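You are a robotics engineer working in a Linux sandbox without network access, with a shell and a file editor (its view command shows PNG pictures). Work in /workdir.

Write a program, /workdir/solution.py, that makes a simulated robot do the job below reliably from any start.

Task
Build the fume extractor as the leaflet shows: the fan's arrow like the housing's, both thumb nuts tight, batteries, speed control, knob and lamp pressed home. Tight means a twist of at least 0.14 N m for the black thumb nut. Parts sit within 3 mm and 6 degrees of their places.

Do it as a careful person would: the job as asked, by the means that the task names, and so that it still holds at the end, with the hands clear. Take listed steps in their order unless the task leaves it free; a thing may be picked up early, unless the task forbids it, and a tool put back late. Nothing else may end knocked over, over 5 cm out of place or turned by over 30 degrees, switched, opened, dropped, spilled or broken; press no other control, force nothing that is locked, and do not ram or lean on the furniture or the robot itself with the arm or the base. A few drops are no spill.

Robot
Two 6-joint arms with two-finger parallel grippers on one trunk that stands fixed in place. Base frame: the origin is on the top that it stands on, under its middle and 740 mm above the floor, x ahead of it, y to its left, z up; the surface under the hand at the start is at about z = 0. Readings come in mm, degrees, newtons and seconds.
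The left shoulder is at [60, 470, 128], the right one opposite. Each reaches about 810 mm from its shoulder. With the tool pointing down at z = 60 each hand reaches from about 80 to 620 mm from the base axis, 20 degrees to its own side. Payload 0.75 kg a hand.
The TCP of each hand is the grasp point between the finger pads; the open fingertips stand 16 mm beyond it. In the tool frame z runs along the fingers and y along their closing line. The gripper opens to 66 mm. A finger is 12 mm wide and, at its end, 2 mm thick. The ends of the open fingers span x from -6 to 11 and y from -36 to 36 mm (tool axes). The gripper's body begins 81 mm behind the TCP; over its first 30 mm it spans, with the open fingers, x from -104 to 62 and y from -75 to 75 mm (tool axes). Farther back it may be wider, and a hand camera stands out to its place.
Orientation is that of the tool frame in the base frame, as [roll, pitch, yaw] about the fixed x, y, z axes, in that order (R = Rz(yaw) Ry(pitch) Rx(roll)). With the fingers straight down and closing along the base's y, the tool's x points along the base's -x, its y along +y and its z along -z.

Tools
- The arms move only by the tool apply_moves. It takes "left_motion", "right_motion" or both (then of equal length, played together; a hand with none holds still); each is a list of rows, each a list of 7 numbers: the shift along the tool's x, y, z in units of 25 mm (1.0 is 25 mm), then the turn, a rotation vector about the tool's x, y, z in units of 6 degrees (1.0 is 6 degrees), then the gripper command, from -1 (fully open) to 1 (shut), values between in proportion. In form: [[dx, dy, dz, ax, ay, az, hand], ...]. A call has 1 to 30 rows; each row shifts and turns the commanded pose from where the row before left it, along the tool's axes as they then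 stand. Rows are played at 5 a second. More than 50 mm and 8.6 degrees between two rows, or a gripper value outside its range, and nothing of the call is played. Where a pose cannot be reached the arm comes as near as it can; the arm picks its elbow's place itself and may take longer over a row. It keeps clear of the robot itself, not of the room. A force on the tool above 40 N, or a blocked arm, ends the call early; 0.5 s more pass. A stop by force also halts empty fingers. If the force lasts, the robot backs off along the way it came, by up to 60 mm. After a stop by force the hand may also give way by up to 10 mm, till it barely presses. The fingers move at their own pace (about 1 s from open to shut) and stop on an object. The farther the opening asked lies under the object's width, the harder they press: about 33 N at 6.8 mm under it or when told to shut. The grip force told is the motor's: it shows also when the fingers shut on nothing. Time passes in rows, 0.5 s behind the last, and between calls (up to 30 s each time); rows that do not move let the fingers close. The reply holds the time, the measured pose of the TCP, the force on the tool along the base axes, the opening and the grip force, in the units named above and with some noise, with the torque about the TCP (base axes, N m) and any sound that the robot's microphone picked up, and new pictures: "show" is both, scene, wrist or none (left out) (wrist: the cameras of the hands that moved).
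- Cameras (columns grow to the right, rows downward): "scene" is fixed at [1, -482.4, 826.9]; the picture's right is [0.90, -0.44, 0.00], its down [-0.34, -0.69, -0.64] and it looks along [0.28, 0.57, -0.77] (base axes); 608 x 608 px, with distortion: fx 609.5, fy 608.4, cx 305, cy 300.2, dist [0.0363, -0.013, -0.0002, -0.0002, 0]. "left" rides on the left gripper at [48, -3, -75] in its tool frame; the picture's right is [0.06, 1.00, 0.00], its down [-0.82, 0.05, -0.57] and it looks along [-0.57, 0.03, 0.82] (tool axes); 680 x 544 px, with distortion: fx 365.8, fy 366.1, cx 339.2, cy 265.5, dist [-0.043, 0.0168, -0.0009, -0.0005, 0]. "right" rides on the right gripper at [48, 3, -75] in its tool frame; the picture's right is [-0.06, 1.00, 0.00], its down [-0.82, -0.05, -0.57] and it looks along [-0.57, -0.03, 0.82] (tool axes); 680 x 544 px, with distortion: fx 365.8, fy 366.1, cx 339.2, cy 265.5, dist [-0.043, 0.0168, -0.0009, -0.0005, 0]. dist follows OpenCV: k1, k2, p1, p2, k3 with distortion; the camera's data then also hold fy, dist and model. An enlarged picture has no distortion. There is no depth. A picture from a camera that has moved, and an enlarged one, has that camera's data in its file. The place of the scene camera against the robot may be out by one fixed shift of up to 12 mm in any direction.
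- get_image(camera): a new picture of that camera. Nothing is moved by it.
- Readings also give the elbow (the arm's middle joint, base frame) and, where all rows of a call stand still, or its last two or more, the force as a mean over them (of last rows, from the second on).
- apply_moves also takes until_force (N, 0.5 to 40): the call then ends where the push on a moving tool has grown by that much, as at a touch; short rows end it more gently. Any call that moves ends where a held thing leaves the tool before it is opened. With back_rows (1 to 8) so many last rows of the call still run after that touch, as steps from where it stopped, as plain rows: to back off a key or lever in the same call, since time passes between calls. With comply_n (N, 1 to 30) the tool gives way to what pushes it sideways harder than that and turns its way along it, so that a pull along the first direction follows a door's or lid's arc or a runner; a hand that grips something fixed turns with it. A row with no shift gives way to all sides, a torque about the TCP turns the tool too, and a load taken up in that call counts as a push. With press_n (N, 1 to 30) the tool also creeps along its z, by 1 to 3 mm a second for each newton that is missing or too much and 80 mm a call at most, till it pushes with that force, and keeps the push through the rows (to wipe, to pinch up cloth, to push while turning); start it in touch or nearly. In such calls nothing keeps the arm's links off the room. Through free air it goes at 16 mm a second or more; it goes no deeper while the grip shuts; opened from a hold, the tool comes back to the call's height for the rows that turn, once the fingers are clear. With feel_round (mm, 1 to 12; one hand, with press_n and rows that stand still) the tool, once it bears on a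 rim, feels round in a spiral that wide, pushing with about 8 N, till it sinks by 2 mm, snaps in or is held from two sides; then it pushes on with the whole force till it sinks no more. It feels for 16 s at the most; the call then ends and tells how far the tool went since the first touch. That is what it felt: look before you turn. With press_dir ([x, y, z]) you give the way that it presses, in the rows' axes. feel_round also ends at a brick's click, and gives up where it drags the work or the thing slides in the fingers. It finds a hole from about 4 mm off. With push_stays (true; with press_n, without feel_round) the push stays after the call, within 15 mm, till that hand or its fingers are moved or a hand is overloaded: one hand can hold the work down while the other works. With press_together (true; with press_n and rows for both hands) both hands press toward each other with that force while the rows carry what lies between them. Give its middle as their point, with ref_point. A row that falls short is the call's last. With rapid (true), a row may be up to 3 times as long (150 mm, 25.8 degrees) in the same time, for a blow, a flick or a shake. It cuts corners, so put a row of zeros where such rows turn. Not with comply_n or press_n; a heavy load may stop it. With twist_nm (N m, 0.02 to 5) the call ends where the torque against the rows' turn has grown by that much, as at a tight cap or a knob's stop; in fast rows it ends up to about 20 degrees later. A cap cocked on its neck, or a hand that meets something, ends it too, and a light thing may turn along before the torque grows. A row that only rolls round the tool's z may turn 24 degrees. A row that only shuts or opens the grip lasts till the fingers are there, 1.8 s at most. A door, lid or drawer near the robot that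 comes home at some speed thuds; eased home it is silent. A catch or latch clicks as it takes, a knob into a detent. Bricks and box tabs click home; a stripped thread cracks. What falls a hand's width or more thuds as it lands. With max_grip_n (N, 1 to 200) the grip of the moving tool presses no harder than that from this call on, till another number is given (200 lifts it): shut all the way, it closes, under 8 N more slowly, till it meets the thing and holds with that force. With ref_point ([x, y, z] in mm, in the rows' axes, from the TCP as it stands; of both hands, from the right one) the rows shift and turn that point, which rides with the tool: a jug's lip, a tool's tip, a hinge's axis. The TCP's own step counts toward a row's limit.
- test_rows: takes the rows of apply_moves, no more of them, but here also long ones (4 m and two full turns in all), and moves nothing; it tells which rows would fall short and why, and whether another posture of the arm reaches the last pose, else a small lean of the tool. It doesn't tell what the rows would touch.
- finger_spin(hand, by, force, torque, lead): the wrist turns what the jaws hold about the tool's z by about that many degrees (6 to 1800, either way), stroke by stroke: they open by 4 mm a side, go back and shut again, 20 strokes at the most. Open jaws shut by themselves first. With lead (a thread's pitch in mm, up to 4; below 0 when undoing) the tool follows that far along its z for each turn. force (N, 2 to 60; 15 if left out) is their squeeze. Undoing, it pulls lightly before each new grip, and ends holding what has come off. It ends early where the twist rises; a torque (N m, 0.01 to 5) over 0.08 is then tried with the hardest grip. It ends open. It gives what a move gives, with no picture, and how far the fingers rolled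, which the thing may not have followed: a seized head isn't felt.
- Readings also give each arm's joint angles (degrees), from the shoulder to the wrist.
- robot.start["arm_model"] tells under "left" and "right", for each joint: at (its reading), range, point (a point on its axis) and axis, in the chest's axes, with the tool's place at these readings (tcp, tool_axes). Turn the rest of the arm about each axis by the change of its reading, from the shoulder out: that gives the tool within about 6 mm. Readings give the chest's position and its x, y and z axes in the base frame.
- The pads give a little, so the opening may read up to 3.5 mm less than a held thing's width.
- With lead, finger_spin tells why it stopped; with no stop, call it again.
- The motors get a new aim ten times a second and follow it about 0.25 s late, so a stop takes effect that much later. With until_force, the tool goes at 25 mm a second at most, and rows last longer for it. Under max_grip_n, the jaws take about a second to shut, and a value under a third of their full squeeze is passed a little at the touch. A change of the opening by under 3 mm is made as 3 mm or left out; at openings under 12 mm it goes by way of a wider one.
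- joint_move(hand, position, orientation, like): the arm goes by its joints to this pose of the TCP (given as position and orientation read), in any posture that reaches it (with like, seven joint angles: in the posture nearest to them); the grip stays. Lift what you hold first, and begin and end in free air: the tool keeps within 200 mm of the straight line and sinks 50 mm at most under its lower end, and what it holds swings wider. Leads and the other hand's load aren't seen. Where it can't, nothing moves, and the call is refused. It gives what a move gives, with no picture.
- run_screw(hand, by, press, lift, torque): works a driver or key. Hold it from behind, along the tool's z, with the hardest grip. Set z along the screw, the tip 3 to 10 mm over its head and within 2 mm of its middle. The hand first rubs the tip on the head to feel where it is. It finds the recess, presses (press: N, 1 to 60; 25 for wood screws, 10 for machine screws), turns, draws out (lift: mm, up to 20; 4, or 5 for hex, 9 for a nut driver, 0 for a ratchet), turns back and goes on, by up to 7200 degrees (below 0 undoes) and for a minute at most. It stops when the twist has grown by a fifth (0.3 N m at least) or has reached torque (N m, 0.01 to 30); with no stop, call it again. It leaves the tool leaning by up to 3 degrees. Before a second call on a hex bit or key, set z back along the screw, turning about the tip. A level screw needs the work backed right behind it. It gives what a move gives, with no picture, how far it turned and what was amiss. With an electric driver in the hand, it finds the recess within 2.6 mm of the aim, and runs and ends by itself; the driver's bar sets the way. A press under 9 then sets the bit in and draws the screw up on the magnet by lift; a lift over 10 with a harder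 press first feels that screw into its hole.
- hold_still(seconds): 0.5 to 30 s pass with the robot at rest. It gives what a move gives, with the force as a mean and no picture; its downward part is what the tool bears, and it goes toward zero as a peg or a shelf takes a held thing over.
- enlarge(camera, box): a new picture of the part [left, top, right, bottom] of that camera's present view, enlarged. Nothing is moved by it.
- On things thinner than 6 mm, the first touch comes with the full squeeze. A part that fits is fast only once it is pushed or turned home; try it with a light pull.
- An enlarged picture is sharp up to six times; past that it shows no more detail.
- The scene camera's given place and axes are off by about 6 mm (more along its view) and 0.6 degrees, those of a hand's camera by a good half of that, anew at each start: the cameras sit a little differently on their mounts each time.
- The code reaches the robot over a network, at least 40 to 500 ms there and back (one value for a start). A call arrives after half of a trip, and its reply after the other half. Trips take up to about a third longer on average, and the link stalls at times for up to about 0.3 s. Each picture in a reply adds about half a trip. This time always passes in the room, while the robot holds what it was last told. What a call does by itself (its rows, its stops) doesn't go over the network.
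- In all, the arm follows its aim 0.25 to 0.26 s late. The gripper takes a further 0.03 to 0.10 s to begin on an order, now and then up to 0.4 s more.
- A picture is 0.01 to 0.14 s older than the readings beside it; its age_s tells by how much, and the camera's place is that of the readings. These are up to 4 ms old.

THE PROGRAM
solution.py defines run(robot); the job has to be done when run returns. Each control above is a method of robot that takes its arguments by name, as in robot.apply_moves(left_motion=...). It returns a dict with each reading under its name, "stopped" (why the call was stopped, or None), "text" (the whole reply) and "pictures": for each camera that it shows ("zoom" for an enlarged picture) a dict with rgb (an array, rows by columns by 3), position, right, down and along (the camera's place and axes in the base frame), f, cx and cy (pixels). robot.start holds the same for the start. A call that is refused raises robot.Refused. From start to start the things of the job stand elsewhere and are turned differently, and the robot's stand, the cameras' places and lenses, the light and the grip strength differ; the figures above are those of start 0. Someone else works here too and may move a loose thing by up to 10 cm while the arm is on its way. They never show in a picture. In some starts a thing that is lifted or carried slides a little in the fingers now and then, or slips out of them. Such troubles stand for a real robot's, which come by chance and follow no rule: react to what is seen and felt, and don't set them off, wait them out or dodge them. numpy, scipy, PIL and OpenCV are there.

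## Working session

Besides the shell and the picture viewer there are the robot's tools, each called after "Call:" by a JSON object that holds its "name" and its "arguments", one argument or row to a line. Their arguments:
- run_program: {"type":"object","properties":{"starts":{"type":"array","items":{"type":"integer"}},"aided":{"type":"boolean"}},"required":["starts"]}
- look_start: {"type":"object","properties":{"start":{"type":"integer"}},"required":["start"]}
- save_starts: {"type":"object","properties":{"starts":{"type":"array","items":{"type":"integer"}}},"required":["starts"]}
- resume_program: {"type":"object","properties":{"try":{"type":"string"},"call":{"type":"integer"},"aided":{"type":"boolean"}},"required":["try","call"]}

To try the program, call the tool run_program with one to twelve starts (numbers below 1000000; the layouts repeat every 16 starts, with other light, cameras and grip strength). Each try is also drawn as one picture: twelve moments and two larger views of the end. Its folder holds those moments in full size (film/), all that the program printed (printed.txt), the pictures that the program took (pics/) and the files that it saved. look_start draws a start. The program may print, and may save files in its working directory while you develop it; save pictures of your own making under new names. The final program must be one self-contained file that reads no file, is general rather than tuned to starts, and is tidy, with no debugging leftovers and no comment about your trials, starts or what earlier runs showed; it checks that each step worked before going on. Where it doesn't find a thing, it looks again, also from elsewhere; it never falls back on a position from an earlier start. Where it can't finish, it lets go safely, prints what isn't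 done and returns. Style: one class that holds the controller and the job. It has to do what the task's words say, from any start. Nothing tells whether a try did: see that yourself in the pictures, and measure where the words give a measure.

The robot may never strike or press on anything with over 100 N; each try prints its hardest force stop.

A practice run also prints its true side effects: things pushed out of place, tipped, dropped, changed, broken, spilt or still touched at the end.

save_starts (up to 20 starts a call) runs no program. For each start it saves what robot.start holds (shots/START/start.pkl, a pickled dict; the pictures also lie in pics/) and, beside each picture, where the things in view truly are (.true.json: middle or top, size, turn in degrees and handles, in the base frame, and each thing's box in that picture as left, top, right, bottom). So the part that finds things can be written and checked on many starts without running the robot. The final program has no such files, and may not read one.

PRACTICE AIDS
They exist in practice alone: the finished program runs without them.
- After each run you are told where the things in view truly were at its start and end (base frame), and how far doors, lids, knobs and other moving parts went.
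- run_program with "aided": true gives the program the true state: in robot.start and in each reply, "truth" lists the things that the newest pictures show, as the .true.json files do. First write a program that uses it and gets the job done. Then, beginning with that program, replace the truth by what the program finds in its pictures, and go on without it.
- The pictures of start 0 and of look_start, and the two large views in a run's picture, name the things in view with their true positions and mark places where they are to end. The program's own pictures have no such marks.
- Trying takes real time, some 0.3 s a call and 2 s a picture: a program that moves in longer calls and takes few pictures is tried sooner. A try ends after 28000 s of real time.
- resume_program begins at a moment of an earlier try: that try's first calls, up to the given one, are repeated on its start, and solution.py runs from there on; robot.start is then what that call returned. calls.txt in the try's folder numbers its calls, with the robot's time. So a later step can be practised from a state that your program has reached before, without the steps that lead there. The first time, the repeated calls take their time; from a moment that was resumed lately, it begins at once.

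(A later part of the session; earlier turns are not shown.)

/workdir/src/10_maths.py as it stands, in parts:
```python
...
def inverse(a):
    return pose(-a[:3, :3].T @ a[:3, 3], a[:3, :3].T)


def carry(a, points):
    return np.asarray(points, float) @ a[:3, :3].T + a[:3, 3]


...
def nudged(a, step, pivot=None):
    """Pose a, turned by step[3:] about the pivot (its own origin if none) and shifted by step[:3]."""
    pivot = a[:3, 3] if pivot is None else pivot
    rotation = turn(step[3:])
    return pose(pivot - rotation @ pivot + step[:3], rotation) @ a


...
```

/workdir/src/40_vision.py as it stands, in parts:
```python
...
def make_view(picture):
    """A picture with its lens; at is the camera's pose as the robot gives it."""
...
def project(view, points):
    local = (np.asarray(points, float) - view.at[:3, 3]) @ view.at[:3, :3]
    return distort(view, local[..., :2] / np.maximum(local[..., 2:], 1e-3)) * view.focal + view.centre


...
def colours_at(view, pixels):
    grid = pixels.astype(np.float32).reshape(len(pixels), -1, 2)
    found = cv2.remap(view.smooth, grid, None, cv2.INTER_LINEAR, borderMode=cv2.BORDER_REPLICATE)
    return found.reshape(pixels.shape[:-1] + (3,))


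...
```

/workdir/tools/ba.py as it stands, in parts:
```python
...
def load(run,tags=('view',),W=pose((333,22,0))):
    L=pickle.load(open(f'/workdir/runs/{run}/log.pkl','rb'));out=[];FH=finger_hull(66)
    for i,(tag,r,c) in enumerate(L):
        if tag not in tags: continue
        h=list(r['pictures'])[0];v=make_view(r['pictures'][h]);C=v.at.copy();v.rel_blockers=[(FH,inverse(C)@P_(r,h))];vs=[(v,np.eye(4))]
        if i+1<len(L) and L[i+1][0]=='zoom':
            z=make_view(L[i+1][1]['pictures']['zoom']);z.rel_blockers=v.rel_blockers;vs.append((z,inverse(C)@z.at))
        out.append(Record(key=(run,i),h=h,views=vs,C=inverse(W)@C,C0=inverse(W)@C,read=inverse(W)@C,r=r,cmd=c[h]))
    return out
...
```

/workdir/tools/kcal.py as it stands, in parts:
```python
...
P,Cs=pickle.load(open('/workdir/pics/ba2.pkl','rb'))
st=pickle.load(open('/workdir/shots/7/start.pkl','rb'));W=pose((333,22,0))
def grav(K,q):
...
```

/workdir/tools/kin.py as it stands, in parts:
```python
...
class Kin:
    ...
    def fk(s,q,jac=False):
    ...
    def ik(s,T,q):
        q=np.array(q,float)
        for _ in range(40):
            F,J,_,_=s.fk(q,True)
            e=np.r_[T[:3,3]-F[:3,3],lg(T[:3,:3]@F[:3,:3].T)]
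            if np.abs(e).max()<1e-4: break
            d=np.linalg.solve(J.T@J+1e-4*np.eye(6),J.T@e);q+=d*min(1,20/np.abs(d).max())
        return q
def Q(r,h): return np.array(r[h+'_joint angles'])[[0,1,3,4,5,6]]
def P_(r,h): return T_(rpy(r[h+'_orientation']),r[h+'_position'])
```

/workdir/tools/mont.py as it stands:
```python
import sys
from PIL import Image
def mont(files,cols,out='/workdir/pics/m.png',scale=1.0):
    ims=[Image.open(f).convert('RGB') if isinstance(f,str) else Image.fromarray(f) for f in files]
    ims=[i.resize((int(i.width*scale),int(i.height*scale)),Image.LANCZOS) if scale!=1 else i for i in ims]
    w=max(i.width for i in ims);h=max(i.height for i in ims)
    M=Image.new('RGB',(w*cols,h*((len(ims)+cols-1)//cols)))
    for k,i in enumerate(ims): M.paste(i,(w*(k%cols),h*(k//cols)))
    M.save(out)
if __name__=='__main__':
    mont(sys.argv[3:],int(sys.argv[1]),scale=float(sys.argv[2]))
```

```bash
cd /workdir/tools; python3 -c "
from kin import *
import glob
np.set_printoptions(precision=2,suppress=True,linewidth=200,floatmode='fixed',sign=' ')
st=pickle.load(open('../shots/6/start.pkl','rb'))
L=pickle.load(open(glob.glob('../runs/007*/log.pkl')[0],'rb'));K={h:Kin(st['arm_model'][h]) for h in('left','right')}
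q0=None
for tag,r,c in L:
    if tag not in('stair','ramp'): continue
    s=''
    for h in K:
        q=Q(r,h);qr=K[h].ik(P_(r,h),q);qc=K[h].ik(c[h],q)
        s+=str((qc-qr)*[-1,-1,1,1,1,1])
    q0=qc if q0 is None else q0
    print('%5.2f'%(qc-q0)[2],s)
"
```

```text
 0.00 [ 0.30  0.10 -0.00  0.36 -0.18  0.21][ 0.32 -0.43  0.43  0.25 -0.19 -0.12]
 0.25 [ 0.31  0.38  0.10  0.38  0.22  0.28][ 0.21 -0.18  0.48 -0.03 -0.23  0.17]
 0.50 [ 0.43  0.63  0.37  0.57  0.18  0.15][ 0.31  0.06  0.26 -0.01  0.00  0.24]
 0.75 [ 0.30  0.81  0.47  0.33 -0.40  0.26][ 0.39  0.20  0.34  0.01  0.10  0.24]
 1.00 [ 0.30  1.09  0.38  0.43 -0.10  0.35][ 0.38  0.17  0.27  0.03  0.18  0.32]
 1.25 [ 0.32  1.16  0.38  0.55  0.02  0.33][ 0.20  0.18  0.26 -0.03  0.32  0.50]
 1.50 [ 0.48  1.13  0.33  0.67  0.12  0.15][ 0.23  0.11  0.04  0.06  0.59  0.53]
 1.75 [ 0.43  1.20  0.35  0.70  0.18  0.09][ 0.25  0.03  0.09  0.08  0.51  0.58]
 1.50 [ 0.17  0.99  0.18  0.45 -0.11 -0.15][-0.03 -0.23 -0.20 -0.10  0.23  0.23]
 1.25 [-0.08  0.64 -0.20  0.18 -0.11 -0.30][-0.22 -0.47 -0.38 -0.12 -0.02 -0.04]
 1.00 [-0.28  0.42  0.29  0.27 -0.64 -0.19][-0.40 -0.74 -0.71 -0.43  0.13 -0.05]
 0.75 [-0.16  0.22  0.30  0.38 -0.54 -0.19][-0.30 -0.83 -0.84 -0.22  0.33 -0.19]
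 0.50 [-0.24  0.32  0.65  0.23 -0.62 -0.10][-0.31 -0.66 -0.66 -0.39  0.13 -0.21]
 0.25 [-0.25  0.15  0.49  0.16 -0.42 -0.08][-0.23 -0.85 -0.83 -0.18  0.28 -0.14]
 0.00 [-0.12 -0.05  0.27  0.38 -0.46 -0.17][-0.47 -0.91 -0.84 -0.43  0.11  0.20]
-0.25 [-0.21  0.04  0.13  0.30 -0.38 -0.17][-0.49 -0.53 -0.50 -0.45 -0.17  0.04]
-0.50 [-0.23 -0.02 -0.02  0.14 -0.47 -0.14][-0.28 -0.77 -0.74 -0.18  0.22 -0.24]
-0.75 [-0.27  0.21  0.19  0.25 -0.70 -0.18][-0.33 -0.62 -0.51 -0.28  0.03 -0.35]
-1.00 [-0.14  0.14  0.17  0.31 -0.56 -0.28][-0.47 -0.76 -0.63 -0.53  0.04 -0.20]
-1.25 [-0.14  0.14  0.26  0.39 -0.32 -0.26][-0.12 -0.69 -0.49 -0.12  0.08 -0.28]
-1.50 [-0.16 -0.01  0.07  0.24 -0.31 -0.14][-0.24 -0.53 -0.57 -0.21 -0.07 -0.43]
-1.75 [-0.22  0.18  0.23  0.12 -0.55 -0.16][-0.53 -0.48 -0.45 -0.57 -0.02  0.21]
-1.50 [ 0.01  0.47  0.49  0.48 -0.08  0.11][-0.19 -0.25 -0.20 -0.09  0.29  0.39]
-1.25 [ 0.26  0.77  0.48  0.58  0.01  0.14][ 0.00  0.02  0.01 -0.07  0.52  0.67]
-1.00 [ 0.44  0.93  0.14  0.33  0.04  0.03][ 0.27  0.13  0.07 -0.02  0.45  0.27]
-0.75 [ 0.37  1.17  0.42  0.47  0.06  0.09][ 0.43  0.36  0.27  0.02  0.38  0.19]
-0.50 [ 0.37  1.18  0.20  0.70  0.03  0.09][ 0.25  0.25  0.14 -0.03  0.36  0.27]
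-0.25 [ 0.29  1.49  0.57  0.41 -0.25  0.14][ 0.46  0.25  0.18  0.15  0.36  0.18]
-0.00 [ 0.31  1.48  0.66  0.54 -0.65  0.12][ 0.45  0.24  0.18  0.17  0.38  0.37]
 0.25 [ 0.38  1.38  0.75  0.48 -0.31  0.13][ 0.35  0.29  0.33  0.12  0.11  0.38]
 2.25 [ 0.23  1.53  0.88  0.69 -0.04  0.34][ 0.24  0.23  0.36  0.00  0.06  0.46]
 2.25 [ 0.26  1.43  0.65  0.51 -0.02  0.21][ 0.17  0.15  0.26 -0.15 -0.06  0.48]
 2.25 [ 0.25  1.42  0.64  0.51 -0.02  0.21][ 0.17  0.12  0.23 -0.15 -0.06  0.48]
 2.25 [ 0.26  1.38  0.59  0.51 -0.00  0.21][ 0.17  0.09  0.21 -0.15 -0.05  0.48]
 0.25 [-0.07 -0.21 -0.40  0.15  0.11 -0.36][-0.43 -0.57 -0.53 -0.48 -0.16 -0.04]
 0.25 [-0.05 -0.22 -0.39  0.29  0.07 -0.37][-0.40 -0.53 -0.47 -0.41 -0.11 -0.10]
 0.25 [-0.05 -0.19 -0.34  0.29  0.05 -0.36][-0.38 -0.50 -0.42 -0.41 -0.14 -0.11]
 0.25 [-0.05 -0.16 -0.28  0.29  0.01 -0.37][-0.38 -0.53 -0.41 -0.48 -0.10 -0.10]
 2.25 [ 0.08  1.31  0.32  0.32  0.31  0.18][ 0.28  0.12  0.32  0.16  0.28  0.37]
 0.25 [-0.06  0.06 -0.05  0.14 -0.69 -0.37][-0.18 -0.87 -0.72 -0.33  0.01 -0.44]
 4.25 [ 0.41  1.27  0.89  0.38 -0.29  0.34][ 0.11  0.06  0.15 -0.23  0.44  0.65]
 4.25 [ 0.40  1.21  0.79  0.38 -0.24  0.35][ 0.07  0.07  0.13 -0.31  0.40  0.72]
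 0.25 [-0.29 -0.31 -0.43  0.01 -0.29 -0.34][-0.37 -1.01 -0.93 -0.25  0.28  0.12]
 0.25 [-0.29 -0.29 -0.39  0.01 -0.30 -0.35][-0.36 -0.98 -0.87 -0.25  0.26  0.11]
 4.25 [ 0.19  1.32  0.65  0.44 -0.31  0.29][ 0.32  0.04  0.14 -0.07  0.10  0.20]
 0.25 [-0.08 -0.35 -0.82  0.12  0.25 -0.34][-0.33 -0.81 -0.87 -0.41  0.15 -0.06]
```

```bash
cd /workdir/tools; cat > meas.py <<'EOF'
from ba import *
from kin import Kin
np.set_printoptions(precision=2,suppress=True,linewidth=200)
for run,sn in(('007_start6',6),('004_start5',5)):
  st=pickle.load(open(f'/workdir/shots/{sn}/start.pkl','rb'));L=pickle.load(open(f'/workdir/runs/{run}/log.pkl','rb'))
  for h in('left','right')[sn==5:]:
    K=Kin(st['arm_model'][h]);E=[];Tq=[]
    for tag,r,c in L:
        if tag not in('stair','ramp','go'): continue
        q=K.ik(P_(r,h),Q(r,h));T,J,_,_=K.fk(q,True)
        E.append(K.ik(c[h],q)-q);Tq.append(-(J[:3].T@r[h+'_force']*180/np.pi/1000+J[3:].T@r[h+'_torque']))
    E=np.array(E);Tq=np.array(Tq);F=[np.polyfit(E[:,j],Tq[:,j],1) for j in range(6)]
    print(sn,h,'Nm/deg',np.array([f[0] for f in F]),'zero at',np.array([-f[1]/f[0] for f in F]),'res',np.array([np.std(Tq[:,j]-np.polyval(F[j],E[:,j])) for j in range(6)]))
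    if sn==6: print(K.fk(np.zeros(6),True)[3].round(3).tolist(),K.fk(np.zeros(6)).round(2).tolist())
st=pickle.load(open('/workdir/shots/7/start.pkl','rb'));L=pickle.load(open('/workdir/runs/006_start7/log.pkl','rb'))
K={h:Kin(st['arm_model'][h]) for h in('left','right')}
off={'left':[.76,.75,-.67,-2.84,.69,-1.84],'right':[-.92,-.13,-.01,2.09,.52,-.13]};cm=np.array([.85,-1.91,1.74,-.14,.28,.06])
ims=[]
for i,plane in((45,'xz'),(49,'yz'),(53,'yz')):
    r=L[i-2][1];v=make_view(L[i][1]['pictures']['zoom'])
    T={h:K[h].fk(K[h].ik(P_(r,h),Q(r,h))+off[h]) for h in K}
    v.at=T['left']@nudged(inverse(P_(r,'left'))@v.at,cm)
    a,z=np.meshgrid(np.arange(-130,90,.33),np.arange(30,-200,-.33))
    w=r['right_gripper_width']/2*np.sign(carry(inverse(T['right']),v.at[:3,3])[1])
    p=np.stack([a,0*a+w,z],-1) if plane=='xz' else np.stack([0*a,a+20,z],-1)
    im=(255*(colours_at(v,project(v,carry(T['right'],p)))/255)**.6).astype(np.uint8).copy();o=0 if plane=='xz' else 20
    for g in range(-120,110,20):
        x=int((g-o+130)/.33);cv2.line(im,(x,0),(x,700),(0,200,255),1);cv2.putText(im,str(g),(x+2,12),0,.4,(255,0,0))
    for g in range(20,-200,-20):
        y=int((30-g)/.33);cv2.line(im,(0,y),(700,y),(0,200,255),1);cv2.putText(im,str(g),(2,y-2),0,.4,(255,0,0))
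    ims.append(im);print(carry(inverse(T['right']),v.at[:3,3]))
mont(ims,3)
EOF
python3 meas.py
```

```text
6 left Nm/deg [ 0.58 -0.74  5.43  0.18  4.31  0.35] zero at [-0.17 -1.    0.21  0.33 -0.27 -0.03] res [0.29 0.7  2.16 0.12 2.09 0.04]
[[0.0, 0.0, -1.0], [0.0, 1.0, 0.0], [0.0, 1.0, -0.0], [-0.0, -0.0, -1.0], [0.0, 1.0, -0.0], [-0.0, 0.0, -1.0]] [[1.0, 0.0, -0.0, 119.53], [-0.0, 1.0, 0.0, 469.97], [0.0, -0.0, 1.0, 927.84], [0.0, 0.0, 0.0, 1.0]]
6 right Nm/deg [ 0.73 -0.76  5.37  0.03  3.26  0.31] zero at [ 0.02 -0.03 -0.19 -0.52  0.09  0.09] res [0.13 0.25 0.91 0.1  1.37 0.07]
[[0.0, 0.0, 1.0], [0.0, 1.0, 0.0], [0.0, 1.0, -0.0], [-0.0, -0.0, 1.0], [0.0, 1.0, -0.0], [-0.0, 0.0, 1.0]] [[1.0, -0.0, -0.0, 119.49], [0.0, 1.0, 0.0, -470.03], [0.0, -0.0, 1.0, 927.75], [0.0, 0.0, 0.0, 1.0]]
5 right Nm/deg [ 0.58 -0.1   0.48 -0.06 -0.59  0.18] zero at [-0.26 -4.24  1.16  0.05 -0.55 -0.23] res [0.2  0.61 1.68 0.16 0.99 0.05]
[  7.33 379.09 -57.97]
[-378.56   10.36  -55.81]
[-378.58   10.02  -55.81]
```

View /workdir/pics/m.png

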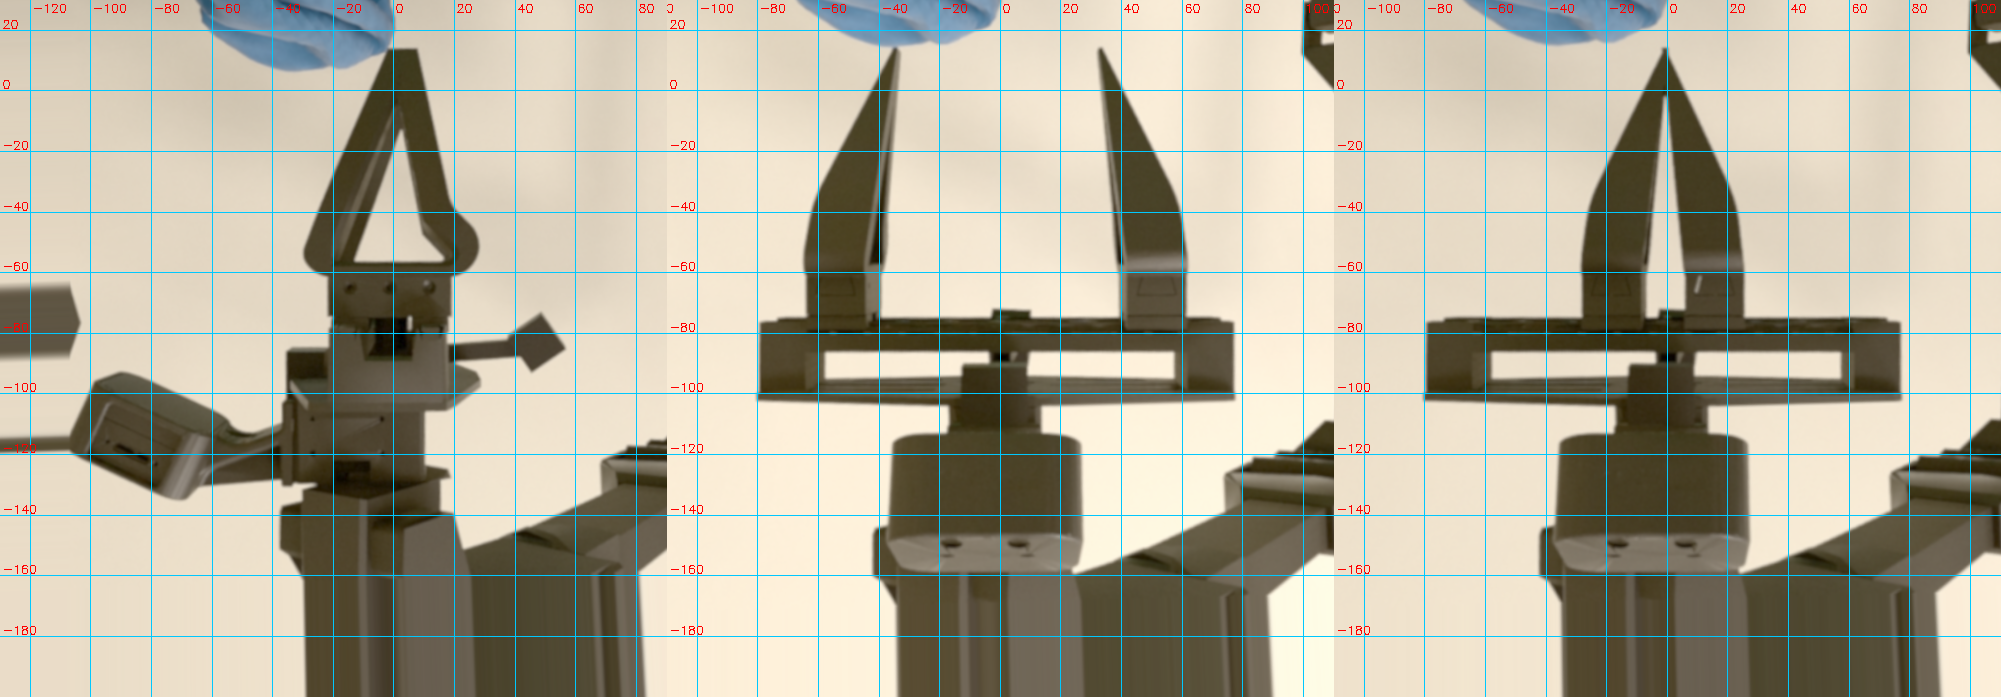

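```bash
cd /workdir/tools; cat > stiff.py <<'EOF'
from kin import *
np.set_printoptions(precision=2,suppress=True,linewidth=200)
for run,sn,hs in(('007_start6',6,('left','right')),('004_start5',5,('right',)),('005_start7',7,('left','right'))):
  st=pickle.load(open(f'/workdir/shots/{sn}/start.pkl','rb'));L=pickle.load(open(f'/workdir/runs/{run}/log.pkl','rb'))
  for h in hs:
    K=Kin(st['arm_model'][h]);A=[];b=[]
    for tag,r,c in L:
        if tag not in('stair','ramp','go','view'): continue
        if tag=='view' and h not in r['pictures']: continue
        q=K.ik(P_(r,h),Q(r,h));T,J,_,_=K.fk(q,True);J=J.copy();J[:3]*=180/np.pi/1000
        e=np.radians(K.ik(c[h],q)-q);M=-np.linalg.inv(J.T);w=np.array([2,2,2,20,20,20])[:,None]
        A.append(np.c_[M*e,M]*w);b.append(np.r_[r[h+'_force'],r[h+'_torque']]*w[:,0])
    A=np.vstack(A);b=np.concatenate(b);x=np.linalg.lstsq(A,b,rcond=None)[0]
    print(sn,h,'kp',x[:6],'bias',x[6:],'res',(b-A@x).reshape(-1,6).std(0)/w[:,0],'sig',b.reshape(-1,6).std(0)/w[:,0])
EOF
python3 stiff.py
```

```text
6 left kp [40.71 33.52 10.42  4.48 -4.46 18.57] bias [ 0.08  0.13  0.18 -0.02  0.32  0.01] res [5.79 8.3  2.69 0.37 0.28 0.05] sig [6.66 9.85 2.98 0.07 0.11 0.09]
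6 right kp [33.38 11.44 35.28 -9.75 19.2   9.05] bias [-0.03 -0.27  0.16 -0.02  0.14 -0.01] res [4.43 4.36 0.87 0.21 0.23 0.08] sig [4.92 5.43 1.25 0.06 0.12 0.12]
5 right kp [  2.84  22.37  -0.1    0.31 -18.47  10.56] bias [ 0.05  0.06  0.04 -0.03  0.05  0.04] res [3.25 3.86 2.9  0.14 0.1  0.05] sig [3.54 4.39 2.75 0.09 0.08 0.08]
7 left kp [ 39.4   49.97  28.42 -16.6  -57.07   7.22] bias [ 0.08 -0.01 -0.62  0.12 -0.32  0.01] res [5.76 5.79 2.85 0.26 0.21 0.12] sig [6.73 7.2  3.1  0.13 0.12 0.1 ]
7 right kp [-30.86  50.86  -4.69  76.24 -56.49  18.63] bias [-0.12 -0.14 -1.51 -1.37 -1.15  0.06] res [5.29 9.09 3.18 0.5  0.25 0.14] sig [ 7.19 11.37  3.75  0.08  0.06  0.14]
```

```bash
cd /workdir; ls -la . src tools runs; cat src/10_maths.py
```

```text
.:
total 48
drwxr-xr-x  8 agent agent 4096 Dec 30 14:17 .
drwxr-xr-x 22 root  root  4096 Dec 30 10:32 ..
drwxr-xr-x  2 agent agent 4096 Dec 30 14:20 pics
drwxr-xr-x  8 agent agent 4096 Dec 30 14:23 runs
drwxr-xr-x 18 agent agent 4096 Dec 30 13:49 shots
-rw-r--r--  1 agent agent 8582 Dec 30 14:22 solution.py
drwxr-xr-x  2 agent agent 4096 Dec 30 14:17 src
drwxr-xr-x  3 agent agent 4096 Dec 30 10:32 start0
drwxr-xr-x  2 agent agent 4096 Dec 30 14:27 tools

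runs:
total 32
drwxr-xr-x 8 agent agent 4096 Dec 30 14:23 .
drwxr-xr-x 8 agent agent 4096 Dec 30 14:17 ..
drwxr-xr-x 3 agent agent 4096 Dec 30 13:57 002_start5
drwxr-xr-x 4 agent agent 4096 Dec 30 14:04 003_start5
drwxr-xr-x 4 agent agent 4096 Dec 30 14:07 004_start5
drwxr-xr-x 4 agent agent 4096 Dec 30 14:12 005_start7
drwxr-xr-x 4 agent agent 4096 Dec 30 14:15 006_start7
drwxr-xr-x 4 agent agent 4096 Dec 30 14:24 007_start6

src:
total 32
drwxr-xr-x 2 agent agent  4096 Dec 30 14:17 .
drwxr-xr-x 8 agent agent  4096 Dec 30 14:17 ..
-rw-r--r-- 1 agent agent  2016 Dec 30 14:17 10_maths.py
-rw-r--r-- 1 agent agent  6470 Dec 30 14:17 20_solids.py
-rw-r--r-- 1 agent agent 10935 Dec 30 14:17 40_vision.py

tools:
total 64
drwxr-xr-x 2 agent agent 4096 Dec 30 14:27 .
drwxr-xr-x 8 agent agent 4096 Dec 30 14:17 ..
-rw-r--r-- 1 agent agent 5117 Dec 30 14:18 ba.py
-rw-r--r-- 1 agent agent 1108 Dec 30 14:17 ba0.py
-rw-r--r-- 1 agent agent 3671 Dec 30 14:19 ba2.py
-rw-r--r-- 1 agent agent 1926 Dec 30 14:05 base.py
-rw-r--r-- 1 agent agent 3118 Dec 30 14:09 expl.py
-rw-r--r-- 1 agent agent 1540 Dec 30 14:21 kcal.py
-rw-r--r-- 1 agent agent 1230 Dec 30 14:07 kin.py
-rw-r--r-- 1 agent agent 2183 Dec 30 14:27 meas.py
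-rw-r--r-- 1 agent agent  591 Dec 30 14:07 mont.py
-rw-r--r-- 1 agent agent 4101 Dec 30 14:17 pm.py
-rw-r--r-- 1 agent agent  971 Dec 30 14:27 stiff.py
-rw-r--r-- 1 agent agent  771 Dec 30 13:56 truth.py
"""Builds the fume extractor: finds the parts with the cameras, plans the grasps and fits part after part."""
import itertools
from types import SimpleNamespace as Record

import cv2
import numpy as np
from scipy import ndimage, optimize
from scipy.spatial import cKDTree
from scipy.spatial.transform import Rotation

# ---------------------------------------------------------------- poses (4 x 4 matrices, mm and degrees)

RAD = np.pi / 180
X, Y, Z = np.eye(3)


def unit(v):
    return v / np.maximum(np.linalg.norm(v, axis=-1, keepdims=True), 1e-12)


def turn(vector):
    return cv2.Rodrigues(np.asarray(vector, float) * RAD)[0]


def turn_vector(rotation):
    return Rotation.from_matrix(rotation[:3, :3]).as_rotvec() / RAD


def pose(place=(0, 0, 0), rotation=None):
    result = np.eye(4)
    result[:3, 3] = place
    if rotation is not None:
        result[:3, :3] = rotation
    return result


def turned(vector):
    return pose(rotation=turn(vector))


def inverse(a):
    return pose(-a[:3, :3].T @ a[:3, 3], a[:3, :3].T)


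def carry(a, points):
    return np.asarray(points, float) @ a[:3, :3].T + a[:3, 3]


def shifted(a, by):
    return pose(by) @ a


def nudged(a, step, pivot=None):
    """Pose a, turned by step[3:] about the pivot (its own origin if none) and shifted by step[:3]."""
    pivot = a[:3, 3] if pivot is None else pivot
    rotation = turn(step[3:])
    return pose(pivot - rotation @ pivot + step[:3], rotation) @ a


def difference(a, b, pivot=None):
    """The step that nudges b onto a."""
    pivot = b[:3, 3] if pivot is None else pivot
    change = a @ inverse(b)
    return np.r_[carry(change, pivot) - pivot, turn_vector(change)]


def angle_between(a, b):
    return np.arccos(np.clip(unit(a) @ unit(b), -1, 1)) / RAD


def swing(a, b):
    """The smallest rotation that takes direction a to direction b."""
    axis = np.cross(a, b)
    if np.linalg.norm(axis) < 1e-9:
        axis = np.cross(a, [0.36, 0.48, 0.8])
    return turn(unit(axis) * angle_between(a, b))
```

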